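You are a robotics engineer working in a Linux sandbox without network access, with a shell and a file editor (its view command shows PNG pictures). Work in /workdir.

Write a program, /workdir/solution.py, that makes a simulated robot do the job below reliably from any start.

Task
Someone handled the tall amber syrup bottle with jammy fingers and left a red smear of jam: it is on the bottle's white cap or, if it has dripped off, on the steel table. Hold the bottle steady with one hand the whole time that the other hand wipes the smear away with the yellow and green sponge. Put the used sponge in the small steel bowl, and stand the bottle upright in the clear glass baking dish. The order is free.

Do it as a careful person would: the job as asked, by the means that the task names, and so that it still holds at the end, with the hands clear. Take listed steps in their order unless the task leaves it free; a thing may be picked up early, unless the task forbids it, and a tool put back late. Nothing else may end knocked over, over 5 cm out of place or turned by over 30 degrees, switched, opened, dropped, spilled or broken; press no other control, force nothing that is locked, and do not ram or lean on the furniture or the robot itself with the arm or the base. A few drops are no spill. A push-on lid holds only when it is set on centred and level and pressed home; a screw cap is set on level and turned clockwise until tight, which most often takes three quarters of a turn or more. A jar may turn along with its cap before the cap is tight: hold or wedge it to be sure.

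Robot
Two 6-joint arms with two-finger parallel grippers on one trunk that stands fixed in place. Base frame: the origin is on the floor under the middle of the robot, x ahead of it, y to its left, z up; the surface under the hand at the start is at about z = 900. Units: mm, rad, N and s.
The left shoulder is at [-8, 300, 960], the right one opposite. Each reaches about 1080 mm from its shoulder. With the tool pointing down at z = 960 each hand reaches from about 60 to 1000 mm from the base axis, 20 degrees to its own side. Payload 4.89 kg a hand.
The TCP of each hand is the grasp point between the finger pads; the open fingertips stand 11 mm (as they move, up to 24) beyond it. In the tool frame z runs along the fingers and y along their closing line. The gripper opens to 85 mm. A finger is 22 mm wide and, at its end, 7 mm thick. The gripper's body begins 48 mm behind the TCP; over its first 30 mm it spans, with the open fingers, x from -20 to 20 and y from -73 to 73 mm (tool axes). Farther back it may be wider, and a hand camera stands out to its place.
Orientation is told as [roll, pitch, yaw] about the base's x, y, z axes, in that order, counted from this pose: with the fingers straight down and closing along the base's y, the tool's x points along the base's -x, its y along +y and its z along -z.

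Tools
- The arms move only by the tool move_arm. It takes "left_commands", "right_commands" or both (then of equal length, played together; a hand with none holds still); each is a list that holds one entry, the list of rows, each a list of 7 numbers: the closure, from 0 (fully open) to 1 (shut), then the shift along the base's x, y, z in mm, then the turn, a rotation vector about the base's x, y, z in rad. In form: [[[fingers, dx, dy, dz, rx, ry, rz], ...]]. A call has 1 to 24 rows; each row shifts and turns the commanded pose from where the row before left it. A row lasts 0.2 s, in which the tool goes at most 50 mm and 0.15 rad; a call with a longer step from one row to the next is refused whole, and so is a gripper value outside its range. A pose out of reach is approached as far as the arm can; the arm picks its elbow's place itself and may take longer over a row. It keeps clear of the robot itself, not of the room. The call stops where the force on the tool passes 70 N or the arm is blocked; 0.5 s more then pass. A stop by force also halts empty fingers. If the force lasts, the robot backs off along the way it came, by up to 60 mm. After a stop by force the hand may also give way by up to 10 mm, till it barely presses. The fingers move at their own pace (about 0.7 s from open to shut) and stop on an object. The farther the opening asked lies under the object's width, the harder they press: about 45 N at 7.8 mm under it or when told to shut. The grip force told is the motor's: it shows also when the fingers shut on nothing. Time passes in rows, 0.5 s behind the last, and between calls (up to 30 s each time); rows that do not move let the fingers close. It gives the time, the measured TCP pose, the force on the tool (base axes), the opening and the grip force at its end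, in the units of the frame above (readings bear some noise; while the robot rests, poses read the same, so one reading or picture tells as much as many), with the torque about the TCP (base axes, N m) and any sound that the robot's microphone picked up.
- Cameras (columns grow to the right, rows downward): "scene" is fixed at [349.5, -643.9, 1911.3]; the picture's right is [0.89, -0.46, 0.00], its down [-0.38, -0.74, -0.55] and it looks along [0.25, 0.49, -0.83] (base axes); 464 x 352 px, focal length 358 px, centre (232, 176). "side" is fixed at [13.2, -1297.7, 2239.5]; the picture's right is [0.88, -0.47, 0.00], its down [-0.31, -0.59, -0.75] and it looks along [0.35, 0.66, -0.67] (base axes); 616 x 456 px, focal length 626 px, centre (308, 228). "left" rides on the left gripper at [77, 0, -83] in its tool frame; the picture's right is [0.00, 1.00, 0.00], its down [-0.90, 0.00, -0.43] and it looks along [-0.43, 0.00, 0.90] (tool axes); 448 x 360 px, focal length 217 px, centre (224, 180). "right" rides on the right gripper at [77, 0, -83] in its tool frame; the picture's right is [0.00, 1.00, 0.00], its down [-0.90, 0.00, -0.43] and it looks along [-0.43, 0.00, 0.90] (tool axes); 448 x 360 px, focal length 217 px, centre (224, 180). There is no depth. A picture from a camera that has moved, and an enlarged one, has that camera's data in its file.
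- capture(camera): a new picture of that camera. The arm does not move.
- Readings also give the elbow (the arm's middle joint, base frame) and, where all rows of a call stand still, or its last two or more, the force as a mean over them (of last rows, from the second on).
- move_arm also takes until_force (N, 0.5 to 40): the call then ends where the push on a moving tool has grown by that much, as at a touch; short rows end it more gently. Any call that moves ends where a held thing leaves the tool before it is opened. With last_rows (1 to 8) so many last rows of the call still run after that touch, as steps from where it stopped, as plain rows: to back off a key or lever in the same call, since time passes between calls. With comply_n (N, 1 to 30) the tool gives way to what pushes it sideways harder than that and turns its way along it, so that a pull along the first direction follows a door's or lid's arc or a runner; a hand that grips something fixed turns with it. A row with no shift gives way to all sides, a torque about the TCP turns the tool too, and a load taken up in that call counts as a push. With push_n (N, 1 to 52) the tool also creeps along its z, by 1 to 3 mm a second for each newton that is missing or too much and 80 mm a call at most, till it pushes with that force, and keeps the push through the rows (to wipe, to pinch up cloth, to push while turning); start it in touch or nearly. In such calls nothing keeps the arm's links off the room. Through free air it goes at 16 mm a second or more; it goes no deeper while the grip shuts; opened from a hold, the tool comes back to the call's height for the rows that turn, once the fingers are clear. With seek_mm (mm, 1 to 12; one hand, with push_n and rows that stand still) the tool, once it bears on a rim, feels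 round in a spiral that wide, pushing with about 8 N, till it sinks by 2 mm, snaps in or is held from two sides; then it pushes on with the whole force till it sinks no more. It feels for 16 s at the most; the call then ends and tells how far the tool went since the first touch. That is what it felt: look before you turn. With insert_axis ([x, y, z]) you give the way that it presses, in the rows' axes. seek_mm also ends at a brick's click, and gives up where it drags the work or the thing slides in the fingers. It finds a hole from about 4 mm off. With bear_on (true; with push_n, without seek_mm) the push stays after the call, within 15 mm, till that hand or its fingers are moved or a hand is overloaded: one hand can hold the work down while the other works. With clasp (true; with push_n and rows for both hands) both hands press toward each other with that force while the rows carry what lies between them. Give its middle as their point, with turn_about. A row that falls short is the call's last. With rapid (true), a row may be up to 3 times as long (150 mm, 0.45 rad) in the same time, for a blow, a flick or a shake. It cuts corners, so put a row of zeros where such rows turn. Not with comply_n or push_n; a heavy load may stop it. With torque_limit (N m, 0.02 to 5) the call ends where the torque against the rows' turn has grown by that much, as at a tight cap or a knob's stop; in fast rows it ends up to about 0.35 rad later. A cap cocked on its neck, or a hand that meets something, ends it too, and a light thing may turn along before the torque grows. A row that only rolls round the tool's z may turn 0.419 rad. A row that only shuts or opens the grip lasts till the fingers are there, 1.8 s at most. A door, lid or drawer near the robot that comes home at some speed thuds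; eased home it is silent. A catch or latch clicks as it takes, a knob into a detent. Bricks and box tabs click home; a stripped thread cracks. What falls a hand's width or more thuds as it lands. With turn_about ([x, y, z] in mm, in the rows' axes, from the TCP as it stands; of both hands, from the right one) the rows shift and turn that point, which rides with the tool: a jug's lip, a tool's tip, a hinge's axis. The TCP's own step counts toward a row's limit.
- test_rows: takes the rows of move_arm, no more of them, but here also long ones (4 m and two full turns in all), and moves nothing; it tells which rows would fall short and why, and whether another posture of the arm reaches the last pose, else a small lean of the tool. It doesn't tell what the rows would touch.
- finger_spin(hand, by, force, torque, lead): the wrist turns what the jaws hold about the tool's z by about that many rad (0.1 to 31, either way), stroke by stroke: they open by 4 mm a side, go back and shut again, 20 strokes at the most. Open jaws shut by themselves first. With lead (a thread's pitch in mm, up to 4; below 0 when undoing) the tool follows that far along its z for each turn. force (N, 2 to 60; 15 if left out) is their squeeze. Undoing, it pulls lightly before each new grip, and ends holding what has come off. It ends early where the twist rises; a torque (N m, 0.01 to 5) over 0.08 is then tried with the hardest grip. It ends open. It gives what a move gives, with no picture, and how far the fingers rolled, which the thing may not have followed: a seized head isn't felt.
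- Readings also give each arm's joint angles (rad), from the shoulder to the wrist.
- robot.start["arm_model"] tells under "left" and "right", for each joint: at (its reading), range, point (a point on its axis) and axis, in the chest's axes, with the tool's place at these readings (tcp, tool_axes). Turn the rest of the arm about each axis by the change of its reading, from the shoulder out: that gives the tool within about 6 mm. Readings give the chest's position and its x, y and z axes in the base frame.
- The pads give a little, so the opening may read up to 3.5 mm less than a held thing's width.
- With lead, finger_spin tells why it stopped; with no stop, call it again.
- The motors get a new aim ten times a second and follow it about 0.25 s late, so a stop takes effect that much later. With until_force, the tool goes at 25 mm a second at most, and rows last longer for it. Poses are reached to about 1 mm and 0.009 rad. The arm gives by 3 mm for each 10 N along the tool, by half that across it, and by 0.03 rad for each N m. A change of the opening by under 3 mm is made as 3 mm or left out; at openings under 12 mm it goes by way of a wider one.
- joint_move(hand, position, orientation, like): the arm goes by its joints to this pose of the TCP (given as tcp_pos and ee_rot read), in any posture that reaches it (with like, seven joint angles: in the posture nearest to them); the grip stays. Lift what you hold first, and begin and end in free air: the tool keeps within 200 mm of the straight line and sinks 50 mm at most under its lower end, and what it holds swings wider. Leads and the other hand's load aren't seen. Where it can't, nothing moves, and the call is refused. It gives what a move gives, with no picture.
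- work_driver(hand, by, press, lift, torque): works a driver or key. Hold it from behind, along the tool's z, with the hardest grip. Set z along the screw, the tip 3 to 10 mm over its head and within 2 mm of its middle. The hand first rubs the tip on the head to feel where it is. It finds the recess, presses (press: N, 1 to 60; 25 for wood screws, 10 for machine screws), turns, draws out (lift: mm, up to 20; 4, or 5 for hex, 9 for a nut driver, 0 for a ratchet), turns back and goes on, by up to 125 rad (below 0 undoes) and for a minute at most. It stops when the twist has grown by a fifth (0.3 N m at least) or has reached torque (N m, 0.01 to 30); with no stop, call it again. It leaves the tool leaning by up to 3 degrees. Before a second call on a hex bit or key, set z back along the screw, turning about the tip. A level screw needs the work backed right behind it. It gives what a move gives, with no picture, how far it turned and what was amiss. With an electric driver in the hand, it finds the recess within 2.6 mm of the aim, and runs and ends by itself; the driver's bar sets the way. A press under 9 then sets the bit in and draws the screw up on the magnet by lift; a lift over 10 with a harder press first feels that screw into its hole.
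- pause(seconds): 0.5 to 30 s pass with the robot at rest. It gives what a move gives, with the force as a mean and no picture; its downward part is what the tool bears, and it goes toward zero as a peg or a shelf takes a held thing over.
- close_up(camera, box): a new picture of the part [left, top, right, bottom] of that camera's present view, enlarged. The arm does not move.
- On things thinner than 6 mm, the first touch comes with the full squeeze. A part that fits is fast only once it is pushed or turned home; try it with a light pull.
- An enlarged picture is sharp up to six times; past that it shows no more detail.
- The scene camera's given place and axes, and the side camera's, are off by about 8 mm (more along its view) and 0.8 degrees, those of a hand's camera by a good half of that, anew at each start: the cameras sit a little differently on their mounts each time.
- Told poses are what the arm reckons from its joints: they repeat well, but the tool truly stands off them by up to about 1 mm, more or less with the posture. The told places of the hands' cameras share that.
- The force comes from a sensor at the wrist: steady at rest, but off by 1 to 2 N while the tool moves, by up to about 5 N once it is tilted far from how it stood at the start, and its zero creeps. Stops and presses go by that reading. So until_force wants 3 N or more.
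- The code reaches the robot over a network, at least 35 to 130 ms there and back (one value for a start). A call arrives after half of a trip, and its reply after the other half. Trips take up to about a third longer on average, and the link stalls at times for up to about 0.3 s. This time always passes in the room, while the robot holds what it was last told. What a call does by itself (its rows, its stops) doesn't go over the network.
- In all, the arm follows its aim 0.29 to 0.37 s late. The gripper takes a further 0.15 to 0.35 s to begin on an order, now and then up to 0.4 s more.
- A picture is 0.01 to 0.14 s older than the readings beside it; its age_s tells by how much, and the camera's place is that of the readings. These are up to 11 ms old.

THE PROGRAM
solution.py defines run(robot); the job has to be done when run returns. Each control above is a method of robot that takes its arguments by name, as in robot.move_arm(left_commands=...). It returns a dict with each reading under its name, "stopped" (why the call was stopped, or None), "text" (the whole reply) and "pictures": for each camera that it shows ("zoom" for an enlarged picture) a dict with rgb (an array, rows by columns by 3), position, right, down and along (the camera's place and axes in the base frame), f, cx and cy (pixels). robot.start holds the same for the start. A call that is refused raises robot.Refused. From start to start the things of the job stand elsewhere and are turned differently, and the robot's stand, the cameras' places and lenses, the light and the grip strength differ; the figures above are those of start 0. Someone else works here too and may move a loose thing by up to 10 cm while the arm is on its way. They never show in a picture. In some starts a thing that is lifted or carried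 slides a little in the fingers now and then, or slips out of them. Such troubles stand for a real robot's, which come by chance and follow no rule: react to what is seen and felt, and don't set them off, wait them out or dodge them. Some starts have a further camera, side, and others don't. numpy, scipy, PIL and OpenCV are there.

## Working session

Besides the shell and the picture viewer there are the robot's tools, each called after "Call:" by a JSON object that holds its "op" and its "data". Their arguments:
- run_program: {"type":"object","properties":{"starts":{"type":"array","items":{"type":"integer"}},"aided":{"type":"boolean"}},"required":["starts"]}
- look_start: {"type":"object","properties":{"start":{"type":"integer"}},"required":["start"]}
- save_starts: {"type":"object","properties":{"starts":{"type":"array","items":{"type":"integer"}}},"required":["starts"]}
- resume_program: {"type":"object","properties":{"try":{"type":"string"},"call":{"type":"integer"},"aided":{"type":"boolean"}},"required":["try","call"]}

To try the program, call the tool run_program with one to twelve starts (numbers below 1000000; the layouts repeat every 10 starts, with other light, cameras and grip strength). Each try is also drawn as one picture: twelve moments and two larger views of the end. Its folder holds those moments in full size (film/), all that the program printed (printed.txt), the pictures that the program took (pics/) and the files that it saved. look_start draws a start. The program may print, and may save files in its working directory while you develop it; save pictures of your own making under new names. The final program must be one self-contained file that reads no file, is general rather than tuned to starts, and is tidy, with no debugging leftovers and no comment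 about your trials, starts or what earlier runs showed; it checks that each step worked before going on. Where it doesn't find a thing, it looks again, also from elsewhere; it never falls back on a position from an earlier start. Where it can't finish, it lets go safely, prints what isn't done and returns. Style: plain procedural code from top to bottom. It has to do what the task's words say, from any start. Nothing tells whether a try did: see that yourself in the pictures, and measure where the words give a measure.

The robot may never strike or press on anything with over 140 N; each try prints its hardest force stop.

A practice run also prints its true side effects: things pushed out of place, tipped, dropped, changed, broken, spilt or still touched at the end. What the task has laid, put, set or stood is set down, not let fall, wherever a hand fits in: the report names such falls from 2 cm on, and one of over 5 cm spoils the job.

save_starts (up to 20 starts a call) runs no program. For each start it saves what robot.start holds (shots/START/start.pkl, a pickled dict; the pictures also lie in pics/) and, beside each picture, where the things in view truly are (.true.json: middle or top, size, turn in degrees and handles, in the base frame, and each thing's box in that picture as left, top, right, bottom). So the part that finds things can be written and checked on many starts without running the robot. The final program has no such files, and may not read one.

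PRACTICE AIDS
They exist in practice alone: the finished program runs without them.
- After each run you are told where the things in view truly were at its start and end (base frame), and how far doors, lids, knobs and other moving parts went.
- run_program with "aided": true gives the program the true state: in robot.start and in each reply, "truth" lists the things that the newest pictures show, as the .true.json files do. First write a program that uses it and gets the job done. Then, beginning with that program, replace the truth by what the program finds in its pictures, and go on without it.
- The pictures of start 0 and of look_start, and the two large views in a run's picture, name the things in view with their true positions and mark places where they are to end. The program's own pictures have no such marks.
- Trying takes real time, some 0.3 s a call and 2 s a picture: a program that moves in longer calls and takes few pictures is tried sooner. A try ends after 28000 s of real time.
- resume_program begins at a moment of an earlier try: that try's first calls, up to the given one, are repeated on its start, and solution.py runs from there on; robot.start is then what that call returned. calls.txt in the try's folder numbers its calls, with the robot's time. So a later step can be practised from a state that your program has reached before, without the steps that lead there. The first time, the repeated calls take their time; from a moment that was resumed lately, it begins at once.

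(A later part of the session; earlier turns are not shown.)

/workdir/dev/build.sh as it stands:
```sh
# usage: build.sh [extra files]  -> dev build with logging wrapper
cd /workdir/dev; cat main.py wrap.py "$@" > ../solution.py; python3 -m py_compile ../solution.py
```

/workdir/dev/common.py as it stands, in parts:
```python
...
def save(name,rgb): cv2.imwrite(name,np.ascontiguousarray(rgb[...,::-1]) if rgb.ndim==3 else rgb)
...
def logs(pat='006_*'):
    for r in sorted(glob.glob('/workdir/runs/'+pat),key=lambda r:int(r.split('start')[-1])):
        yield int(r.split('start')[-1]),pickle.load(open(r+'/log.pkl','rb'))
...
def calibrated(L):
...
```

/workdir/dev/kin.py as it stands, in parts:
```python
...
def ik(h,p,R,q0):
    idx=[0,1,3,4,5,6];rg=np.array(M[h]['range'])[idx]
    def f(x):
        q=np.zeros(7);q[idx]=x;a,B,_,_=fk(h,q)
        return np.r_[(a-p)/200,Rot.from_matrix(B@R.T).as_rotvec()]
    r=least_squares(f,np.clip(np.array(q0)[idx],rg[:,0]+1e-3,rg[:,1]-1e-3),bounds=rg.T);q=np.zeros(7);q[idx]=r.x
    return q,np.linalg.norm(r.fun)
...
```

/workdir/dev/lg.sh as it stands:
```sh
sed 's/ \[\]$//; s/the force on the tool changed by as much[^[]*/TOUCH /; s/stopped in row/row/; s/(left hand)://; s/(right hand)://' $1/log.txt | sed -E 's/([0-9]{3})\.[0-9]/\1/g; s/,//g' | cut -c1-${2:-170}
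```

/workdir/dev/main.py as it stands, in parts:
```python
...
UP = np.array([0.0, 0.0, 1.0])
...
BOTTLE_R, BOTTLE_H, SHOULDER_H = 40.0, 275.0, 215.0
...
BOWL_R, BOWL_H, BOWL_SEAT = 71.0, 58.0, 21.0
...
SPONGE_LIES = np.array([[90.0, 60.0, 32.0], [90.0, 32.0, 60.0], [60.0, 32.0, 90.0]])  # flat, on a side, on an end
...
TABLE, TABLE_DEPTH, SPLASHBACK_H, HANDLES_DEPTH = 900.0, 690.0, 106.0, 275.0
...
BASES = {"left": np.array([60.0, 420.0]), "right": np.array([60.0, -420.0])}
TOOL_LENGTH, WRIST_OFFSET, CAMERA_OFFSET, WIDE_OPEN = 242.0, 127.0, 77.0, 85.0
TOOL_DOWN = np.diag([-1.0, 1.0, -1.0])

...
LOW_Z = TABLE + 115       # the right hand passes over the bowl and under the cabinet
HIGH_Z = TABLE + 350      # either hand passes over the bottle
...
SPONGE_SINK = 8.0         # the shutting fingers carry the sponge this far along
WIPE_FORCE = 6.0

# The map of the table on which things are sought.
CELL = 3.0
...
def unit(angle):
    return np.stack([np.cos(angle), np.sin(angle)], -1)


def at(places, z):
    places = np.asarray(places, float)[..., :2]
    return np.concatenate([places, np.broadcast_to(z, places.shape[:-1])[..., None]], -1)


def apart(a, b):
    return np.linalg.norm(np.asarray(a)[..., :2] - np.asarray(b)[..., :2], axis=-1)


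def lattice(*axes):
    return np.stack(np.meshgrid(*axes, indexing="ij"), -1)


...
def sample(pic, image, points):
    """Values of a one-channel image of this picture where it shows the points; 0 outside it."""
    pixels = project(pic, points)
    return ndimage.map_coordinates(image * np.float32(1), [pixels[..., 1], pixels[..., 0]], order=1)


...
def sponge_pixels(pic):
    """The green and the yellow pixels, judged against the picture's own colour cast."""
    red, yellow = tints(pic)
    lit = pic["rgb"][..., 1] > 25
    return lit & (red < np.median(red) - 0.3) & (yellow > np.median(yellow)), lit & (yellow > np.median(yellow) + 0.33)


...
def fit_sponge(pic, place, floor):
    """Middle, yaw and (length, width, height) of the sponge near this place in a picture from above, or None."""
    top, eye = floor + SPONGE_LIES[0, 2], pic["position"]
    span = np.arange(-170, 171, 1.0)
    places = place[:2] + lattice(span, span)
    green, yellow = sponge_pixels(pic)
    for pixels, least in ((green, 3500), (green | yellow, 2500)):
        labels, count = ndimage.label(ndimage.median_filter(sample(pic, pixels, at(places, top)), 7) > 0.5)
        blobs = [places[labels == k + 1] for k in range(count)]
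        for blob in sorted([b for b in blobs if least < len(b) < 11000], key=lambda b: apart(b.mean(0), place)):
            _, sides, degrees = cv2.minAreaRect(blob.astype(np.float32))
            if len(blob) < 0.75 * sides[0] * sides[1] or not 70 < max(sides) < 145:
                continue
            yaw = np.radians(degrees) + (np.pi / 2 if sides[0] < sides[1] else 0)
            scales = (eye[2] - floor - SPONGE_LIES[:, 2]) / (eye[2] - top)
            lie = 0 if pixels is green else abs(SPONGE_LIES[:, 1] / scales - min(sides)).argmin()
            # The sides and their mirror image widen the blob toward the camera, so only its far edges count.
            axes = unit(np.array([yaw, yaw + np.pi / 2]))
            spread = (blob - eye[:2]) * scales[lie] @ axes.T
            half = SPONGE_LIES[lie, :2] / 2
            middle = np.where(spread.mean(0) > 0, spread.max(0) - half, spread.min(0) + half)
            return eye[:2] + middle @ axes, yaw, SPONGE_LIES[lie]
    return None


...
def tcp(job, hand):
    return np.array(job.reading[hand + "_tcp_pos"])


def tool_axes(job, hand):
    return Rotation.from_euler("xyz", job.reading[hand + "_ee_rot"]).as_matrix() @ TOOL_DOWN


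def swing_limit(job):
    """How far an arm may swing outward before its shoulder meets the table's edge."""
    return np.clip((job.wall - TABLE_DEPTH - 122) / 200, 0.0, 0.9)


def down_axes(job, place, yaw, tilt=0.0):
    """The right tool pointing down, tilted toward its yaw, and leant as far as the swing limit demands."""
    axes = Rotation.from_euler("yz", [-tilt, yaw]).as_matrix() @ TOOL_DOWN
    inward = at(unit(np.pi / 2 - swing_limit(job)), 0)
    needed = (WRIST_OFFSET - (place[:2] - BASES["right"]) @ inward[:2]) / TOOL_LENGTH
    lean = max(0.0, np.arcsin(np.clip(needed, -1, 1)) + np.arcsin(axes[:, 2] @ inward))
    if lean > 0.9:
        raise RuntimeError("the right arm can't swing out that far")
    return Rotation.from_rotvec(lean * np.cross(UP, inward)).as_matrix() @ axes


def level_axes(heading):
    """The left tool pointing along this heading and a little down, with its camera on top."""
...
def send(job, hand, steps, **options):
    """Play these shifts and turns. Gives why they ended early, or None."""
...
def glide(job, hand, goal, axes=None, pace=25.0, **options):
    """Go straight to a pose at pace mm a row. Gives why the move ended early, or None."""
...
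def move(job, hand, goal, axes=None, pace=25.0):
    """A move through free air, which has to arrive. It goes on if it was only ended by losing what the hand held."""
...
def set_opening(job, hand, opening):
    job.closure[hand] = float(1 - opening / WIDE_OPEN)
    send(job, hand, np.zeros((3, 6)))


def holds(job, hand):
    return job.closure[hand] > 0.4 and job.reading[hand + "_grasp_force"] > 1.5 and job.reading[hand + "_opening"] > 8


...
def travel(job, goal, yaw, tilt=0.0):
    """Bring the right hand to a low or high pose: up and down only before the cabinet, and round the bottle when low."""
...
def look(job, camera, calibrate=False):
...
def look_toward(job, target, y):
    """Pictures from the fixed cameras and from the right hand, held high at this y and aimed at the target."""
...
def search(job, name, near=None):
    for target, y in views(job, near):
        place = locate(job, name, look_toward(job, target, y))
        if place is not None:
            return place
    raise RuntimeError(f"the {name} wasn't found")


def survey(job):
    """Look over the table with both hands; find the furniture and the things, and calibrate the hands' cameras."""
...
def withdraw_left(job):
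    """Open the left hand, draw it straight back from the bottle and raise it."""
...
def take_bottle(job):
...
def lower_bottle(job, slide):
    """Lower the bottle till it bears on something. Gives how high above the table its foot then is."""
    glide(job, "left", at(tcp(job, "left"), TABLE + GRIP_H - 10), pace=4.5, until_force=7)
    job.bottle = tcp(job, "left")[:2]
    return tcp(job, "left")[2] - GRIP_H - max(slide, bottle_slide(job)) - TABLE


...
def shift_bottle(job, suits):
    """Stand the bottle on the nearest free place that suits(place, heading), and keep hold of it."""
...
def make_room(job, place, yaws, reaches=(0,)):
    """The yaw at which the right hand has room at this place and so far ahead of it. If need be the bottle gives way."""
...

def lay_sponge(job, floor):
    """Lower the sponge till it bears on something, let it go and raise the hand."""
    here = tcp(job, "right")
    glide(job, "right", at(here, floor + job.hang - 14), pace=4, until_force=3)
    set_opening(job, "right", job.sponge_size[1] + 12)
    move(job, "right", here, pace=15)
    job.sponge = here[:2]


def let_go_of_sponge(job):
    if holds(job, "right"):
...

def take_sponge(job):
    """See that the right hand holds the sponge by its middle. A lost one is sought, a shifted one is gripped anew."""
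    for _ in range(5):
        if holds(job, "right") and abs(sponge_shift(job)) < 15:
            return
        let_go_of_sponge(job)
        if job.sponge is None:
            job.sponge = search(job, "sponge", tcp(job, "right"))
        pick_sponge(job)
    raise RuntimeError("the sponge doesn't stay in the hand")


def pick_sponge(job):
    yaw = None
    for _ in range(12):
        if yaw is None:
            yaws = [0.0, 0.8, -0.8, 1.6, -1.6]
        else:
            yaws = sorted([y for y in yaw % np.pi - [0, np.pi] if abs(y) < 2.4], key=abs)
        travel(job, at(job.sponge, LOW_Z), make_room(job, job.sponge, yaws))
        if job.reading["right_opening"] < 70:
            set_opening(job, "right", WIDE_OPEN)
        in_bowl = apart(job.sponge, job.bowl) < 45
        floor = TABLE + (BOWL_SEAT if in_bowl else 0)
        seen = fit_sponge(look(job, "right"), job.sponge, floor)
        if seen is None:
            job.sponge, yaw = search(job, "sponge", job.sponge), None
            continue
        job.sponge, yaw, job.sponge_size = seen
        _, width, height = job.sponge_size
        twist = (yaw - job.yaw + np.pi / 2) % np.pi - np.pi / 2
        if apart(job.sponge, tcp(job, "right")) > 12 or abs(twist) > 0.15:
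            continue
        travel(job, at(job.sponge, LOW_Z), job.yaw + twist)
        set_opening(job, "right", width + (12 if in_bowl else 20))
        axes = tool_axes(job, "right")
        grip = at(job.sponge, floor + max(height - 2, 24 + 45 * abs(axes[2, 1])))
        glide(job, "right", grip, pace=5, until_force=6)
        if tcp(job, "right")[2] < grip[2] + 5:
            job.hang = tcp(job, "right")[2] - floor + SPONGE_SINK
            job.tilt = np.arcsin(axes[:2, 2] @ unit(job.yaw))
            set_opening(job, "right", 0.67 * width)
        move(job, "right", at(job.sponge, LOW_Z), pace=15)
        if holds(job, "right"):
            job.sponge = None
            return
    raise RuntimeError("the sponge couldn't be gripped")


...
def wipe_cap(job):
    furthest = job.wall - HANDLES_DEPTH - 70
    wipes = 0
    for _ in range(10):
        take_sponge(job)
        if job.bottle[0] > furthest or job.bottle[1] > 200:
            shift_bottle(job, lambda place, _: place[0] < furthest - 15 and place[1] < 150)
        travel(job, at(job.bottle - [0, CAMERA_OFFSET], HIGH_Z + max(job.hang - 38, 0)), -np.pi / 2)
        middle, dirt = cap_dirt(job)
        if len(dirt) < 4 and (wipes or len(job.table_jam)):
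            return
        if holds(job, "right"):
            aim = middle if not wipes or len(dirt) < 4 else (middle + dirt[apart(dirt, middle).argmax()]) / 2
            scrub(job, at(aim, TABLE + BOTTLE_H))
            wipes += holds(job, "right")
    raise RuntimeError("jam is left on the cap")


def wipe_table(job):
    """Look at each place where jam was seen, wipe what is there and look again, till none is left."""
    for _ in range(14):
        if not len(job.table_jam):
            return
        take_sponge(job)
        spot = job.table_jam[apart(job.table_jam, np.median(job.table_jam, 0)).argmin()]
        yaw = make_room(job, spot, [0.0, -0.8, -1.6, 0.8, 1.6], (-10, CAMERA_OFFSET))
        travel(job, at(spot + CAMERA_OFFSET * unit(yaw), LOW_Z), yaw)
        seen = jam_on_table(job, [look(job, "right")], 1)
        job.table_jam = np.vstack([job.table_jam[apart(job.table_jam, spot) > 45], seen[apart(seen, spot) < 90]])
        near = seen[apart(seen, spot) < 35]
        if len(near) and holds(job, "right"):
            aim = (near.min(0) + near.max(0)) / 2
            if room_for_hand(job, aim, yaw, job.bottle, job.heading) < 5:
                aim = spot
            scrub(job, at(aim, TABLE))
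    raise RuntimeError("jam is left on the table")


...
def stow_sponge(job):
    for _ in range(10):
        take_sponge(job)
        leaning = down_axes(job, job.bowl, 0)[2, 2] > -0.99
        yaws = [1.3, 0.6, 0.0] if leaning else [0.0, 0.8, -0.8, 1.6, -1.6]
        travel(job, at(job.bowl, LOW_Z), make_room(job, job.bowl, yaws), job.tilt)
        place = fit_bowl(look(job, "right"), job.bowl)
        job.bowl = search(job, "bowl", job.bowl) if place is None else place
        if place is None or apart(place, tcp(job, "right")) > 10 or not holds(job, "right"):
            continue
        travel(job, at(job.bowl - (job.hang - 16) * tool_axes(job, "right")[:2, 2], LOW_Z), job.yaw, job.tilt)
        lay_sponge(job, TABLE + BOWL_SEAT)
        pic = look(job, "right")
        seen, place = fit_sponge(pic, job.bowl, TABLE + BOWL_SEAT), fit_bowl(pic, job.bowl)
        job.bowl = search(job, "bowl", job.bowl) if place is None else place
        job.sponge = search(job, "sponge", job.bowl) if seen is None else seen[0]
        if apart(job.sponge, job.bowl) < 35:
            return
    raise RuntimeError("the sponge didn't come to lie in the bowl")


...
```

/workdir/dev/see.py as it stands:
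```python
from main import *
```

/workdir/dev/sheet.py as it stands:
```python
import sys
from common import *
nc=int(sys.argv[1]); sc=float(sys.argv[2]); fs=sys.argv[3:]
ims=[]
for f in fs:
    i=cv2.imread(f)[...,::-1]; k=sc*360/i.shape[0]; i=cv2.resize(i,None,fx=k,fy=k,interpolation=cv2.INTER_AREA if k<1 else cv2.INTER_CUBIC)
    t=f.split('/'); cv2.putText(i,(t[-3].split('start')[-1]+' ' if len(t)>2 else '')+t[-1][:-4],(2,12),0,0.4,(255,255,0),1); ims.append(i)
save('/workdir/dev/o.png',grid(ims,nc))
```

Call:
{"op": "run_program", "data": {"starts": [0,1,3,4,5,6,7,8], "aided": true}}

```text
start 0: the program ran to its end; ended at 286 s after 176 calls; force stops 0; side effects: none; picture: runs/010_start0/film.png
truly, at the start (base frame, mm): corn syrup bottle middle [540.0, 0.0, 1037.0], turned -90.0 degrees; bench sponge middle [745.0, -285.0, 916.0]; prep bowl middle [528.0, -461.0, 930.0], turned 49.0 degrees; glass baking dish middle [789.0, 68.0, 928.0], turned 93.0 degrees
truly, at the end (base frame, mm): corn syrup bottle middle [787.0, 67.0, 1040.0], turned -73.0 degrees; bench sponge middle [525.0, -461.0, 939.0]; prep bowl middle [526.0, -461.0, 930.0], turned 49.0 degrees; glass baking dish middle [789.0, 68.0, 928.0], turned 93.0 degrees
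truly, parts that move: wall cabinet right door turns from 0 (shut) to 100 (open) degrees: 0 at the start, 0 to 0 on the way, 0 at the end; steel table top drawer slides from 0 (shut) to 420 (open) mm: 0 at the start, 0 to 0 on the way, 0 at the end; steel table second drawer slides from 0 (shut) to 420 (open) mm: 0 at the start, 0 to 0 on the way, 0 at the end
scenario early [{'bottle': (-60, 70), 'sponge': (-70, 60), 'bowl': (60, 80), 'dish': (-50, 85)}]
Done: the smear is wiped away, the sponge lies in the bowl and the bottle stands in the dish.

start 1: the program ran to its end; ended at 288 s after 173 calls; force stops 0; side effects: none; picture: runs/010_start1/film.png
truly, at the start (base frame, mm): corn syrup bottle middle [555.0, -13.0, 1037.0], turned -40.0 degrees; bench sponge middle [649.0, -307.0, 916.0]; prep bowl middle [745.0, -158.0, 930.0], turned 173.0 degrees; glass baking dish middle [695.0, 266.0, 928.0], turned 178.0 degrees
truly, at the end (base frame, mm): corn syrup bottle middle [690.0, 265.0, 1040.0], turned -12.0 degrees; bench sponge middle [743.0, -156.0, 937.0]; prep bowl middle [744.0, -158.0, 930.0], turned 173.0 degrees; glass baking dish middle [695.0, 266.0, 928.0], turned 178.0 degrees; coffee filter pack middle [785.0, 535.0, 964.0], turned 0.0 degrees
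truly, parts that move: wall cabinet right door turns from 0 (shut) to 100 (open) degrees: 0 at the start, 0 to 0 on the way, 0 at the end
scenario early [{'bottle': (70, -70), 'sponge': (90, -30), 'bowl': (20, -98), 'dish': (30, -95)}, 'noside']
Done: the smear is wiped away, the sponge lies in the bowl and the bottle stands in the dish.

start 3: the program ran to its end; ended at 475 s after 295 calls; force stops 0; side effects: none; picture: runs/010_start3/film.png
truly, at the start (base frame, mm): corn syrup bottle middle [607.0, 4.0, 1037.0], turned -14.0 degrees; bench sponge middle [578.0, -264.0, 916.0]; prep bowl middle [849.0, -218.0, 930.0], turned -75.0 degrees; glass baking dish middle [733.0, 280.0, 928.0], turned -5.0 degrees
truly, at the end (base frame, mm): corn syrup bottle middle [738.0, 284.0, 1040.0], turned 12.0 degrees; bench sponge middle [818.0, -176.0, 975.0]; prep bowl middle [849.0, -218.0, 930.0], turned -75.0 degrees; glass baking dish middle [733.0, 280.0, 928.0], turned -5.0 degrees; coffee filter pack middle [835.0, 535.0, 964.0], turned 0.0 degrees
truly, parts that move: wall cabinet right door turns from 0 (shut) to 100 (open) degrees: 0 at the start, 0 to 0 on the way, 0 at the end
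scenario late [{'bottle': ((25, 25), 3), 'sponge': ((30, 25), 2), 'bowl': ((-30, 40), 1)}]
Not done: putting the sponge in the bowl (the sponge couldn't be gripped).

start 4: the program ran to its end; ended at 260 s after 152 calls; force stops 0; side effects: none; picture: runs/010_start4/film.png
truly, at the start (base frame, mm): corn syrup bottle middle [544.0, 35.0, 1037.0], turned -59.0 degrees; bench sponge middle [439.0, -115.0, 916.0]; prep bowl middle [731.0, -262.0, 930.0], turned -94.0 degrees; glass baking dish middle [677.0, 299.0, 928.0], turned 76.0 degrees
truly, at the end (base frame, mm): corn syrup bottle middle [670.0, 293.0, 1040.0], turned -33.0 degrees; bench sponge middle [730.0, -261.0, 937.0]; prep bowl middle [731.0, -262.0, 930.0], turned -94.0 degrees; glass baking dish middle [677.0, 299.0, 928.0], turned 76.0 degrees
truly, parts that move: wall cabinet right door turns from 0 (shut) to 100 (open) degrees: 0 at the start, 0 to 0 on the way, 0 at the end
scenario drop ['right', 'wipe_cap', 'travel', 9]
Done: the smear is wiped away, the sponge lies in the bowl and the bottle stands in the dish.

start 5: the program ran to its end; ended at 267 s after 207 calls; force stops 0; side effects: none; picture: runs/010_start5/film.png
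truly, at the start (base frame, mm): corn syrup bottle middle [537.0, -18.0, 1037.0], turned 57.0 degrees; bench sponge middle [804.0, -233.0, 916.0]; prep bowl middle [672.0, -480.0, 930.0], turned -47.0 degrees; glass baking dish middle [654.0, 249.0, 928.0], turned 156.0 degrees
truly, at the end (base frame, mm): corn syrup bottle middle [653.0, 246.0, 1040.0], turned 84.0 degrees; bench sponge middle [651.0, 244.0, 1194.0]; prep bowl middle [672.0, -480.0, 930.0], turned -47.0 degrees; glass baking dish middle [654.0, 249.0, 928.0], turned 156.0 degrees
truly, parts that move: wall cabinet right door turns from 0 (shut) to 100 (open) degrees: 0 at the start, 0 to 0 on the way, 0 at the end
scenario drop ['right', 'wipe_cap', 'scrub', 2]
Not done: wiping the smear away (the right hand didn't get to [ 804.   82. 1015.]: out of reach).
Not done: putting the sponge in the bowl (the right hand didn't get to [ 804.   82. 1015.]: out of reach).
Not done: standing the bottle in the dish (the bottle couldn't be gripped).

start 6: the program ran to its end; ended at 312 s after 181 calls; force stops 0; side effects: none; picture: runs/010_start6/film.png
truly, at the start (base frame, mm): corn syrup bottle middle [489.0, -19.0, 1037.0], turned 142.0 degrees; bench sponge middle [345.0, -197.0, 916.0]; prep bowl middle [573.0, -303.0, 930.0], turned 114.0 degrees; glass baking dish middle [734.0, 223.0, 928.0], turned -101.0 degrees
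truly, at the end (base frame, mm): corn syrup bottle middle [734.0, 223.0, 1040.0], turned 173.0 degrees; bench sponge middle [572.0, -302.0, 938.0]; prep bowl middle [573.0, -303.0, 930.0], turned 114.0 degrees; glass baking dish middle [734.0, 223.0, 928.0], turned -101.0 degrees; coffee filter pack middle [735.0, 535.0, 964.0], turned 0.0 degrees
truly, parts that move: wall cabinet right door turns from 0 (shut) to 100 (open) degrees: 0 at the start, 0 to 0 on the way, 0 at the end
scenario drop ['right', 'stow_sponge', 'travel', 3]
Done: the smear is wiped away, the sponge lies in the bowl and the bottle stands in the dish.

start 7: the program ran to its end; ended at 273 s after 149 calls; force stops 0; side effects: none; picture: runs/010_start7/film.png
truly, at the start (base frame, mm): corn syrup bottle middle [540.0, 50.0, 1037.0], turned -90.0 degrees; bench sponge middle [562.0, -88.0, 916.0]; prep bowl middle [766.0, -270.0, 930.0], turned 47.0 degrees; glass baking dish middle [764.0, 192.0, 928.0], turned -95.0 degrees
truly, at the end (base frame, mm): corn syrup bottle middle [757.0, 196.0, 1040.0], turned -70.0 degrees; bench sponge middle [765.0, -269.0, 938.0]; prep bowl middle [766.0, -270.0, 930.0], turned 47.0 degrees; glass baking dish middle [764.0, 192.0, 928.0], turned -95.0 degrees
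truly, parts that move: wall cabinet right door turns from 0 (shut) to 100 (open) degrees: 0 at the start, 0 to 0 on the way, 0 at the end
scenario drop ['left', 'stand_bottle', 'carry_bottle', 7]
Done: the smear is wiped away, the sponge lies in the bowl and the bottle stands in the dish.

start 8: the program ran to its end; ended at 345 s after 218 calls; force stops 0; side effects: none; picture: runs/010_start8/film.png
truly, at the start (base frame, mm): corn syrup bottle middle [472.0, -5.0, 1037.0], turned 32.0 degrees; bench sponge middle [731.0, -153.0, 916.0]; prep bowl middle [798.0, -325.0, 930.0], turned -92.0 degrees; glass baking dish middle [615.0, 266.0, 928.0], turned -94.0 degrees
truly, at the end (base frame, mm): corn syrup bottle middle [615.0, 259.0, 1040.0], turned 65.0 degrees; bench sponge middle [797.0, -325.0, 937.0]; prep bowl middle [798.0, -325.0, 930.0], turned -92.0 degrees; glass baking dish middle [615.0, 266.0, 928.0], turned -94.0 degrees
truly, parts that move: wall cabinet right door turns from 0 (shut) to 100 (open) degrees: 0 at the start, 0 to 0 on the way, 0 at the end
scenario drop ['left', 'stand_bottle', 'carry_bottle', 4]
Done: the smear is wiped away, the sponge lies in the bowl and the bottle stands in the dish.
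```

```bash
cd /workdir; grep -c DROP runs/010_*/log.txt; sh dev/lg.sh runs/010_start3 110 | grep -v "travel\|scrub\|carry\|bottle_slide\|\* bottle\|make_room\|set_open" | sed -n 10,75p; echo; sh dev/lg.sh runs/010_start8 110 | grep -A45 DROP | grep -v approach_b
```

```text
runs/010_start0/log.txt:0
runs/010_start1/log.txt:0
runs/010_start3/log.txt:0
runs/010_start4/log.txt:0
runs/010_start5/log.txt:1
runs/010_start6/log.txt:1
runs/010_start7/log.txt:0
runs/010_start8/log.txt:1
   > jam_on_table  (0 '')
   > jam_on_cap  True
22.6 take_bottle l - [420 189 1300] [1.6 -3.2 -2.3] 85.1 0.1
24.5 approach_bottle l - [511 116 1249] [1.4 -3.1 -1.8] 85.1 0.1
   > fit_bottle  [606   6.2]
34.8 approach_bottle l - [507 114 1067] [1.7 -2.9 -2.2] 85.1 0.1
   > fit_bottle  [607   4.1]
39.2 approach_bottle l - [545 88.1 1066] [0.9 -3.2 -1.9] 85.1 0.1
   > fit_bottle  [606   5.4]
43.6 approach_bottle l - [573 69.2 1066] [1.1 -3.5 -2.3] 85.1 0.0
   > fit_bottle  [608   0.8]
50.1 withdraw_left l - [507 114 1066] [1.8 -3.4 -2.0] 85.1 0.0
52.5 withdraw_left l - [506 114 1250] [1.8 -3.2 -2.9] 85.1 0.0
   > fit_bottle  [606   6. ]
54.8 approach_bottle l - [488 98.7 1249] [1.4 -2.8 -1.8] 85.1 0.1
   > fit_bottle  [606   6. ]
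65.0 approach_bottle l - [488 97.2 1066] [1.8 -3.4 -1.7] 85.1 0.1
   > fit_bottle  [604   6.4]
69.2 approach_bottle l - [521 71.0 1067] [1.4 -3.0 -1.8] 85.1 0.1
   > fit_bottle  [606   5. ]
73.5 approach_bottle l - [551 48.2 1067] [1.3 -2.6 -1.5] 85.1 0.1
   > fit_bottle  [606   4.6]
77.5 approach_bottle l - [574 29.5 1067] [1.2 -3.2 -1.6] 85.1 0.1
   > fit_bottle  [607   4.4]
81.2 approach_bottle l - [588 20.0 1066] [1.2 -3.1 -1.2] 85.1 0.0
84.0 approach_bottle l - [607 4.7 1066] [1.2 -3.3 -1.8] 85.1 0.1
   > jam_on_cap  True
   > jam_on_table  (0 '')
   > fit_sponge  (([ 578. -264.]) 1.5707963267948966 ([90. 60. 32.]))
   > fit_sponge  (([ 577. -264.]) 1.5707963267948966 ([90. 60. 32.]))
109 pick_sponge r row 17  TOUCH [607 -239 937] [-0.6 -0.1 3.6] 80.7 1.2
111 pick_sponge r - [606 -239 1014] [-0.2 0.4 -0.9] 80.3 0.0
   > fit_sponge  (([ 577. -263.]) 1.5707963267948966 ([90. 60. 32.]))
   > fit_sponge  (([ 576 -263]) 1.5886515714665224 ([90. 60. 32.]))
122 pick_sponge r - [576 -264 930] [-0.3 -0.2 0.3] 79.9 0.0
127 pick_sponge r - [575 -263 1012] [-0.4 0.2 -0.4] 41.4 6.8
   * sponge -> [576 -264 990]  rel [0 0 -23]
   > sponge_shift  0.0
   * sponge -> [607 -72.0 1227]  rel [-1 1 -23]
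   > cap_dirt  (([606.    3.6]) 2305)
   * sponge -> [606 3.0 1225]  rel [0 1 -22]
   > sponge_shift  2.0
   * sponge -> [607 -72.0 1228]  rel [0 0 -23]
   > cap_dirt  (([605   3.5]) 0)
   > sponge_shift  2.0
   * sponge -> [822 -175 993]  rel [0 0 -22]
   > fit_bowl  [ 846 -215. ]
231 lay_sponge r row 8  TOUCH [817 -174 993] [-0.1 0.0 -0.4] 41.4 7.3
234 lay_sponge r - [816 -175 1014] [0.0 0.1 -0.7] 72.9 0.2
   * sponge -> [817 -175 975]  rel [1 0 -40]
   > fit_sponge  (([ 857 -163]) 3.1188693647467467 ([90. 60. 32.]))
   > fit_bowl  [ 845 -214]
   > fit_sponge  None
   > locate sponge [ 864. -176.]
   > fit_sponge  (([ 844. -164.]) 3.141592653589793 ([90. 60. 32.]))
   > fit_sponge  None
   > locate sponge [ 861. -176.]
   > fit_sponge  (([ 846. -163.]) 3.141592653589793 ([90. 60. 32.]))
   > fit_sponge  None
   > locate sponge [ 858. -176.]
   > fit_sponge  (([ 846. -164.]) 3.141592653589793 ([90. 60. 32.]))
   > fit_sponge  None
   > locate sponge [ 864. -176.]
   > fit_sponge  (([ 844. -164.]) 0.0 ([90. 60. 32.]))
   > fit_sponge  None
   > locate sponge [ 864. -179.]

   !! DROP
205 carry_bottle l row 4  TOUCH [504 53.2 1153] [-3.8 -3.4 -0.2] 54.7 34.0
206 carry_bottle l - [501 48.5 1153] [-3.4 -2.7 2.5] 54.4 32.6
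   * bottle -> [502 48.0 1038] 1 rel [1 0 -115]
   > bottle_slide  82.0
209 set_opening l - [501 48.2 1153] [-3.4 -2.1 -3.2] 85.0 0.0
214 withdraw_left l - [368 116 1151] [-3.3 -2.6 -3.0] 85.0 0.0
215 withdraw_left l - [368 117 1250] [-3.7 -2.3 -3.6] 85.0 0.1
   > fit_bottle  [502  44.4]
   > fit_bottle  [500.   46.8]
   > fit_bottle  [501  45.9]
   > fit_bottle  [501  46. ]
   > fit_bottle  [502.   45.9]
247 set_opening l - [502 45.7 1067] [-4.1 -1.9 -3.0] 78.8 36.6
   > bottle_slide  0.0
250 carry_bottle l - [502 45.6 1111] [-3.2 -2.4 -15.7] 78.8 36.0
   * bottle -> [502 46.0 1051] 0 rel [0 0 -61]
   > bottle_slide  30.0
253 lower_bottle l row 6  TOUCH [502 45.3 1098] [-3.5 -3.3 -11.8] 78.8 36.4
   * bottle -> [502 46.0 1038] 0 rel [0 0 -61]
   > bottle_slide  30.0
   > lower_bottle  1.6
256 set_opening l - [502 45.5 1098] [-3.6 -2.2 -2.9] 85.3 0.1
260 withdraw_left l - [372 120 1098] [-3.0 -2.5 -3.4] 85.3 0.1
262 withdraw_left l - [372 121 1249] [-3.3 -2.2 -3.5] 85.3 0.1
   > fit_bottle  [502  43.5]
   > fit_bottle  [500  46. ]
   > fit_bottle  [501  45.4]
   > fit_bottle  [503.   44.7]
   > fit_bottle  [503  44.6]
295 set_opening l - [503 44.6 1066] [-3.8 -3.2 -3.4] 79.2 37.0
   > bottle_slide  0.0
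```

```bash
cd /workdir; sh dev/lg.sh runs/010_start5 150 | grep -A48 DROP | grep -v "scrub r -"; sh dev/lg.sh runs/010_start6 110 | grep -A32 DROP | grep -v travel
```

```text
   !! DROP
114 travel r - [410 -99.4 1345] [0.7 -0.3 0.0] 40.0 0.1
   * sponge -> [535 -17.0 1191] 
   > locate sponge [804.  82.]
   > make_room  0.0
117 travel r - [409 -249 1345] [1.0 0.3 0.0] 40.0 0.0
119 travel r - [524 -248 1346] [-0.1 -0.1 0.4] 40.0 0.0
123 travel r - [525 -248 1014] [0.1 -0.3 0.1] 40.0 0.0
126 travel r - [803 -248 1015] [-0.1 -0.2 0.0] 40.0 0.1
129 travel r - [802 39.6 1014] [0.5 -0.1 -0.1] 40.0 0.0 [('right hand out of reach approached as far as the arm can' 'row 13 (row 13: joint 3 at its e
   > make_room  0.0
132 travel r - [802 -250 1015] [0.3 -0.1 0.0] 40.0 0.0
133 travel r - [804 -248 1015] [0.5 -0.4 -0.1] 40.0 0.1
136 travel r - [803 36.8 1014] [0.3 -0.8 0.3] 40.0 0.1 [('right hand out of reach approached as far as the arm can' 'row 13 (row 13: joint 3 at its en
139 travel r - [802 -248 1014] [-0.3 0.1 0.4] 40.0 0.0
142 travel r - [525 -250 1013] [0.4 -0.7 -0.2] 40.0 0.0
146 travel r - [525 -248 1346] [1.1 -0.5 -0.2] 40.0 0.0
147 travel r - [410 -249 1343] [1.7 -0.7 0.2] 40.0 0.1
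148 travel r - [409 -230 1345] [1.1 -1.1 0.3] 40.0 0.1
   > bottle_slide  0.0
152 carry_bottle l - [540 -20.1 1111] [-5.7 1.4 -14.0] 78.0 31.7
   * bottle -> [538 -17.0 1082] 0 rel [-3 3 -30]
   * sponge -> [535 -17.0 1236] 
   > bottle_slide  0.0
155 carry_bottle l - [540 -20.2 1152] [-6.1 2.0 -13.3] 78.0 31.5
   * bottle -> [538 -17.0 1123] 0 rel [-2 3 -30]
   * sponge -> [536 -17.0 1277] 
   > bottle_slide  0.0
159 carry_bottle l - [563 32.6 1151] [-5.7 1.6 -13.1] 78.0 31.6
   * bottle -> [560 35.0 1122] 0 rel [-3 2 -30]
   * sponge -> [557 35.0 1276] 
   > bottle_slide  0.0
163 carry_bottle l - [587 85.5 1152] [-6.0 2.1 -13.2] 78.0 32.1
   * bottle -> [584 88.0 1123] 0 rel [-3 2 -29]
   * sponge -> [581 87.0 1276] 
   > bottle_slide  0.0
167 carry_bottle l - [610 138 1151] [-4.1 1.3 -12.4] 78.0 32.1
   * bottle -> [607 141 1122] 0 rel [-4 2 -30]
   * sponge -> [604 140 1276] 
   > bottle_slide  0.0
171 carry_bottle l - [632 191 1152] [-4.8 1.1 -11.3] 78.0 31.8
   * bottle -> [629 193 1123] 0 rel [-4 2 -29]
   * sponge -> [627 192 1276] 
   > bottle_slide  0.0
176 carry_bottle l - [657 244 1152] [-4.0 1.7 -11.4] 78.0 31.6
   * bottle -> [653 245 1122] 0 rel [-4 1 -30]
   * sponge -> [650 244 1276] 
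   !! DROP
   * sponge -> [293 -399 916] 
   > fit_bowl  [ 569 -304. ]
   > locate sponge [ 303. -389.]
   > make_room  0.0
212 set_opening r - [302 -389 1015] [-0.3 0.0 -0.3] 85.2 0.0
   > fit_sponge  (([ 293 -400]) 0.4048917988279203 ([90. 60. 32.]))
   > make_room  0.4
   > fit_sponge  (([ 294 -400]) 0.3947911278930359 ([90. 60. 32.]))
219 set_opening r - [294 -401 1014] [0.6 0.4 -0.5] 80.0 0.1
223 pick_sponge r - [294 -401 931] [-0.4 0.0 -0.4] 80.0 0.1
225 set_opening r - [294 -401 933] [-0.4 1.2 4.1] 41.6 7.8
228 pick_sponge r - [293 -400 1012] [-0.9 0.1 -0.7] 41.2 6.2
   * sponge -> [295 -406 989]  rel [1 -5 -24]
   > sponge_shift  1.0
   > make_room  0.0
   * sponge -> [569 -304 991]  rel [-1 -1 -24]
   > fit_bowl  [ 568 -302]
240 lay_sponge r row 18  TOUCH [571 -302 953] [0.4 1.3 1.3] 39.2 7.2
242 set_opening r - [571 -302 953] [-0.1 0.8 -0.9] 72.0 0.0
244 lay_sponge r - [570 -302 1014] [-0.2 -0.2 -1.0] 72.0 0.1
```

```bash
cd /workdir; grep -n -B3 -A6 "left the tool" runs/006_start7/log.txt | cut -c1-260; cd dev; python3 - <<'E'
from kin import *
R=np.diag([-1.,1,-1])
for z in (930,1015,1075,1250,1290,1345):
    for r in range(560,1000,5):
        q,e=ik('right',np.array([60+r*0.8,-420+r*0.6,z]),R,[0.3,0.3,0,1,1,1.57,0.3])
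        if e>2e-3: print(z,r-5); break
E
```

```text
24-71.3 r - [524.3, -7.2, 1157.6] [-0.2, -6.0, 5.9] 40.5 5.7 []
25-76.7 r - [524.5, -7.3, 1157.3] [-0.3, -7.6, 7.0] 40.5 5.2 []
26-82.1 r - [525.0, -7.5, 1156.3] [1.2, -9.7, 7.9] 40.0 3.6 []
27:84.3 r stopped in row 3 (right hand): the held thing left the tool; the commanded pose is now the measured one [539.2, 49.6, 1228.7] [-0.7, -2.9, 3.5] 39.6 2.8 []
28:85.6 r stopped in row 2 (right hand): the held thing left the tool; the commanded pose is now the measured one [539.5, -24.5, 1243.6] [-0.5, -0.4, -0.4] 38.5 0.0 [('heard', 'thud')]
29-   * cap bottle [540.0, 50.0, 1037.0] -> [538.0, 48.0, 1041.0] 10
30-   * cap sponge [470.0, -223.0, 1108.0] -> [722.0, -160.0, 916.0] None
31-87.3 r - [532.4, -46.3, 1243.9] [-0.1, 0.2, -0.1] 38.5 0.0 [('right hand out of reach, approached as far as the arm can', 'row 3 (row 3: joint 6 at its end (1 is at the shoulder); short by 10.0 mm and 0.122 rad)')]
32-88.6 r - [531.8, -45.7, 1243.0] [0.1, -0.2, 0.4] 38.5 0.0 [('right hand out of reach, approached as far as the arm can', 'row 1 (row 1: joint 6 at its end (1 is at the shoulder); short by 16.0 mm and 0.14 rad)')]
33-89.7 r - [531.9, -45.9, 1242.0] [-0.1, 0.1, -0.4] 38.5 0.0 [('right hand out of reach, approached as far as the arm can', 'row 1 (row 1: joint 6 at its end (1 is at the shoulder); short by 19.0 mm and 0.14 rad)')]
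34-90.8 r - [531.9, -45.8, 1242.0] [-0.4, 0.0, -0.1] 38.5 0.1 [('right hand out of reach, approached as far as the arm can', 'row 1 (row 1: joint 6 at its end (1 is at the shoulder); short by 19.0 mm and 0.14 rad)')]
--
38-105.1 r - [580.1, -84.6, 1173.1] [-0.3, -0.4, -0.2] 72.4 0.0 [('right hand out of reach, approached as far as the arm can', 'row 1 (row 1: joint 6 at its end (1 is at the shoulder); short by 14.0 mm and 0.14 rad)')]
39-106.3 r - [579.5, -84.1, 1172.1] [-0.1, -0.3, -0.1] 72.4 0.0 [('right hand out of reach, approached as far as the arm can', 'row 1 (row 1: joint 6 at its end (1 is at the shoulder); short by 13.0 mm and 0.14 rad)')]
40-111.1 r - [439.4, -129.6, 1350.6] [-1.2, -0.2, 0.3] 72.4 0.1 []
41:114.5 l stopped in row 5 (left hand): the held thing left the tool; the commanded pose is now the measured one [538.5, 48.9, 1145.8] [-3.0, -3.3, 5.6] 62.0 28.8 []
42-   * lifted bottle [538.0, 48.0, 1041.0] -> [542.0, 43.0, 1038.0] 1
43-119.0 l - [762.4, 192.2, 1140.8] [-8.0, -3.8, -1.7] 50.4 28.7 []
44-   * over_dish bottle [542.0, 43.0, 1038.0] -> [706.0, 199.0, 1033.0] 34
45-   * over_dish dish [764.0, 192.0, 928.0] -> [814.0, 211.0, 928.0] 0
46-121.0 l - [813.8, 211.4, 1142.6] [-9.1, -4.2, -2.2] 50.8 29.3 []
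47-122.5 l - [814.2, 212.8, 1108.7] [-22.1, 0.4, 14.1] 49.9 28.3 []
930 895
1015 870
1075 845
1250 730
1290 695
1345 635
```

```bash
cd /workdir/dev; cat > ed.py <<'E'
s=open('/workdir/dev/main.py').read()
def rep(a,b):
    global s
    assert s.count(a)==1,(s.count(a),a)
    s=s.replace(a,b); open('/workdir/dev/main.py','w').write(s)
def fn(name,new):
    import re
    i=s.index('def '+name+'('); j=s.find('\n\n\n',i); j=len(s) if j<0 else j
    rep(s[i:j],new.strip('\n')+('\n' if j==len(s) else ''))
E
python3 - <<'E'
from ed import *
fn('down_axes','''
def down_axes(job, place, yaw, tilt=0.0):
    """The right tool pointing down, tilted toward its yaw, and leant as far as the arm's swing and reach demand."""
    axes = Rotation.from_euler("yz", [-tilt, yaw]).as_matrix() @ TOOL_DOWN
    out = at(place[:2] - BASES["right"], 0)
    for way, limit in ((at(unit(-np.pi / 2 - swing_limit(job)), 0), -WRIST_OFFSET), (out / np.linalg.norm(out), LOW_REACH)):
        lean = max(0.0, np.arcsin(np.clip((out @ way - limit) / TOOL_LENGTH, -1, 1)) - np.arcsin(axes[:, 2] @ way))
        if lean > 0.9:
            raise RuntimeError(f"the right hand can't reach {np.round(place)}")
        axes = Rotation.from_rotvec(lean * np.cross(way, UP)).as_matrix() @ axes
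    return axes
''')
rep("TOOL_DOWN = np.diag","LOW_REACH, HIGH_REACH = 835.0, 705.0  # with the tool straight down, near the table and over the cap\nTOOL_DOWN = np.diag")
fn('lay_sponge','''
def lay_sponge(job, floor):
    """Lower the sponge till it bears on something, let it go if that is this floor, and raise the hand."""
    here = tcp(job, "right")
    glide(job, "right", at(here, floor + job.hang - 14), pace=4, until_force=3)
    if tcp(job, "right")[2] < floor + job.hang + 12 + 30 * np.hypot(*tool_axes(job, "right")[:2, 2]):
        set_opening(job, "right", job.sponge_size[1] + 12)
        job.sponge = here[:2]
    move(job, "right", here, pace=15)
''')
rep('''            job.sponge = search(job, "sponge", tcp(job, "right"))
        pick_sponge''','''            job.sponge = seek_lost_sponge(job)
        pick_sponge''')
rep('''def take_sponge(job):''','''def seek_lost_sponge(job):
    near = tcp(job, "right")
    pic = look_toward(job, job.bottle, -230)[0]
    if sample(pic, sponge_pixels(pic)[0], at(job.bottle, TABLE + BOTTLE_H + SPONGE_LIES[0, 2])[None]) > 0.5:
        return job.bottle
    return search(job, "sponge", near)


def floor_under(job, place):
    """The z of what bears a sponge at this place: the cap, the bowl's inside, the bowl's rim or the table."""
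    bearers = ((job.bottle, 40, BOTTLE_H), (job.bowl, 30, BOWL_SEAT), (job.bowl, 75, BOWL_H))
    return TABLE + next((height for middle, radius, height in bearers if apart(place, middle) < radius), 0.0)


def take_sponge(job):''')
fn('pick_sponge','''
def pick_sponge(job):
    yaws = HAND_YAWS
    for _ in range(12):
        floor = floor_under(job, job.sponge)
        above = max(LOW_Z, floor + 90)
        travel(job, at(job.sponge, above), make_room(job, job.sponge, yaws) if above < HIGH_Z else yaws[0])
        if job.reading["right_opening"] < 70:
            set_opening(job, "right", WIDE_OPEN)
        seen = fit_sponge(look(job, "right"), job.sponge, floor)
        if seen is None:
            job.sponge, yaws = search(job, "sponge", job.sponge), HAND_YAWS
            continue
        job.sponge, yaw, job.sponge_size = seen
        yaws = sorted([y for y in yaw % np.pi - [0, np.pi] if abs(y) < 2.4], key=abs)
        twist = (yaw - job.yaw + np.pi / 2) % np.pi - np.pi / 2
        if apart(job.sponge, tcp(job, "right")) > 12 or abs(twist) > 0.15:
            continue
        travel(job, at(job.sponge, above), job.yaw + twist)
        (_, width, height), axes = job.sponge_size, tool_axes(job, "right")
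        set_opening(job, "right", width + (20 if floor == TABLE else 12))
        grip = at(job.sponge, floor + max(height - 2, 24 + 45 * abs(axes[2, 1])))
        glide(job, "right", grip, pace=5, until_force=6)
        if tcp(job, "right")[2] < grip[2] + 5:
            job.hang = tcp(job, "right")[2] - floor + SPONGE_SINK
            job.tilt = np.arcsin(axes[:2, 2] @ unit(job.yaw))
            set_opening(job, "right", 0.67 * width)
        move(job, "right", at(job.sponge, above), pace=15)
        if holds(job, "right"):
            job.sponge = None
            return
    raise RuntimeError("the sponge couldn't be gripped")
''')
rep("WIPE_FORCE = 6.0\n","WIPE_FORCE = 6.0\nHAND_YAWS = [0.0, 0.8, -0.8, 1.6, -1.6]\n")
rep("[1.3, 0.6, 0.0] if leaning else [0.0, 0.8, -0.8, 1.6, -1.6]","[1.3, 0.6, 0.0] if leaning else HAND_YAWS")
rep("leaning = down_axes(job, job.bowl, 0)[2, 2] > -0.99","leaning = down_axes(job, job.bowl, 0)[1, 2] < -0.14")
rep("make_room(job, spot, [0.0, -0.8, -1.6, 0.8, 1.6],","make_room(job, spot, HAND_YAWS,")
rep('''    furthest = job.wall - HANDLES_DEPTH - 70
    wipes = 0
''','''    def within_reach(place, margin):
        return place[0] + margin < job.wall - HANDLES_DEPTH - 70 and apart(place, BASES["right"]) + margin < HIGH_REACH

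    wipes = 0
''')
rep('''        if job.bottle[0] > furthest or job.bottle[1] > 200:
            shift_bottle(job, lambda place, _: place[0] < furthest - 15 and place[1] < 150)
''','''        if not within_reach(job.bottle, 0):
            shift_bottle(job, lambda place, _: within_reach(place, 15))
''')
rep('''        lay_sponge(job, TABLE + BOWL_SEAT)
''','''        lay_sponge(job, TABLE + BOWL_SEAT)
        if holds(job, "right"):
            continue
''')
rep("if apart(job.sponge, job.bowl) < 35:","if apart(job.sponge, job.bowl) < 30:")
E
cat > t4.py <<'E'
from common import *
from see import *
import see
# apparent size of the green face -> height
for pat in ('009_*','010_*'):
  for s,L in logs(pat):
    out=[]
    for p in calibrated(L):
        st=p['st']
        if p['cam']=='right' and st['right_opening']>60 and p['tag'] in('take_sponge','pick_sponge','stow_sponge'):
            c=p['T']['sponge']['centre']; top=932; eye=p['position']
            span=np.arange(-170,171,1.); pl=np.array(c[:2])+lattice(span,span)
            lab,n=ndimage.label(ndimage.median_filter(sample(p,sponge_pixels(p)[0],at(pl,top)),7)>0.5)
            if not n: out.append('none'); continue
            b=max([pl[lab==k+1] for k in range(n)],key=len); _,sd,_=cv2.minAreaRect(b.astype(np.float32))
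            k=(eye[2]-c[2]-16)/(eye[2]-top)
            out.append(f"z{c[2]:.0f}:{max(sd)*k:.0f}x{min(sd)*k:.0f} {len(b)*k*k:.0f}")
    print(s,*out[:7],sep=' | ')
E
python3 t4.py
```

```text
9 | z916:93x63 5722 | z916:92x62 5672 | z940:88x66 5426
11 | z916:92x62 5644 | z916:93x62 5650 | z938:89x62 5486
13 | z916:92x64 5804 | z916:93x63 5762 | z937:93x63 5793
14 | z916:92x63 5617 | z916:92x63 5650 | z937:90x62 5541
15 | z916:93x64 5821 | z916:93x64 5785 | z939:90x64 5536
16 | z916:92x63 5691 | z916:93x62 5634 | z937:92x62 5653
18 | z916:93x63 5818 | z916:94x63 5818 | z938:91x64 5634
20 | z916:94x64 5841 | z916:93x63 5809 | z938:92x63 5678
0 | z916:96x63 4913 | z916:94x63 5843 | z939:90x63 5589
1 | z916:93x63 5472 | z916:95x63 5866 | z937:93x64 5805
3 | z916:92x63 5737 | z916:91x63 5622 | z916:92x63 5638 | z916:92x62 5662 | z975:91x62 5406 | z975:90x62 5355 | z975:90x63 5496
4 | z916:93x64 5833 | z916:93x63 5812 | z937:93x64 5796
5 | z916:92x64 5753 | z916:92x63 5682
6 | z916:93x63 5771 | z916:94x62 5732 | z916:93x63 5731 | z916:93x64 5720 | z938:92x62 5718
7 | z916:93x63 5710 | z916:93x63 5702 | z938:91x63 5630
8 | z916:92x63 5626 | z916:92x63 5659 | z937:91x62 5582
```

```bash
cd /workdir/dev; python3 - <<'E'
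from ed import *
rep("for pixels, least in ((green, 3500), (green | yellow, 2500)):","for pixels, least, most in ((green, 3500, 16000), (green | yellow, 2500, 11000)):")
rep("least < len(b) < 11000","least < len(b) < most")
rep("not 70 < max(sides) < 145","not 70 < max(sides) < 160")
rep('''            lie = 0 if pixels is green else''','''            if pixels is green and len(blob) > 7200:  # it looks too large, so it lies higher
                scales *= np.sqrt(5600 / len(blob))
            lie = 0 if pixels is green else''')
E
cat > mess.py <<'E'


def run(robot):
    job = SimpleNamespace(robot=robot, reading=robot.start, closure={"left": 0.0, "right": 0.0}, camera_error={},
                          fixed_cameras=[c for c in robot.start["pictures"] if c not in BASES], bottle=np.zeros(2), heading=None, yaw=0.0)
    import PIL.Image as I
    survey(job); take_bottle(job)
    p=tcp(job,'left'); A=tool_axes(job,'left')
    glide(job,'left',p+[0,0,15],pace=5)
    ax=A[:,2]; n=0
    if np.cross(ax,UP)[1]>0: ax=-ax
    print(send(job,'left',np.tile(np.r_[0,0,0,ax*0.1],(20,1))))
    for k in range(3):
        robot.pause(seconds=20)
        I.fromarray(look(job,'right')['rgb']).save(f'm{k}.png')
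    print(send(job,'left',np.tile(np.r_[0,0,0,-ax*0.1],(20,1))))
    print(lower_bottle(job,0)); withdraw_left(job)
    robot.joint_move(hand='left',position=[370,150,1330],orientation=[0,0,0],like=list(robot.start['left_joint angles']))
    I.fromarray(look(job,'right')['rgb']).save(f'm3.png')
    robot.pause(seconds=1)
E
sh build.sh mess.py
```

```text
(no output)
```

Call:
{"op": "run_program", "data": {"starts": [0], "aided": true}}

```text
start 0: the program ran to its end; ended at 156 s after 58 calls; force stops 0; side effects: none; picture: runs/011_start0/film.png
truly, at the start (base frame, mm): corn syrup bottle middle [540.0, 0.0, 1037.0], turned -90.0 degrees; bench sponge middle [745.0, -285.0, 916.0]; prep bowl middle [528.0, -461.0, 930.0], turned 49.0 degrees; glass baking dish middle [789.0, 68.0, 928.0], turned 93.0 degrees
truly, at the end (base frame, mm): corn syrup bottle middle [540.0, -1.0, 1037.0], turned -90.0 degrees; bench sponge middle [745.0, -285.0, 916.0]; prep bowl middle [528.0, -461.0, 930.0], turned 49.0 degrees; glass baking dish middle [789.0, 68.0, 928.0], turned 93.0 degrees
None
None
0.09999999999990905
```

```bash
cd /workdir/dev; python3 sheet.py 2 1.3 ../runs/011_start0/m?.png
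```

```text
(no output)
```

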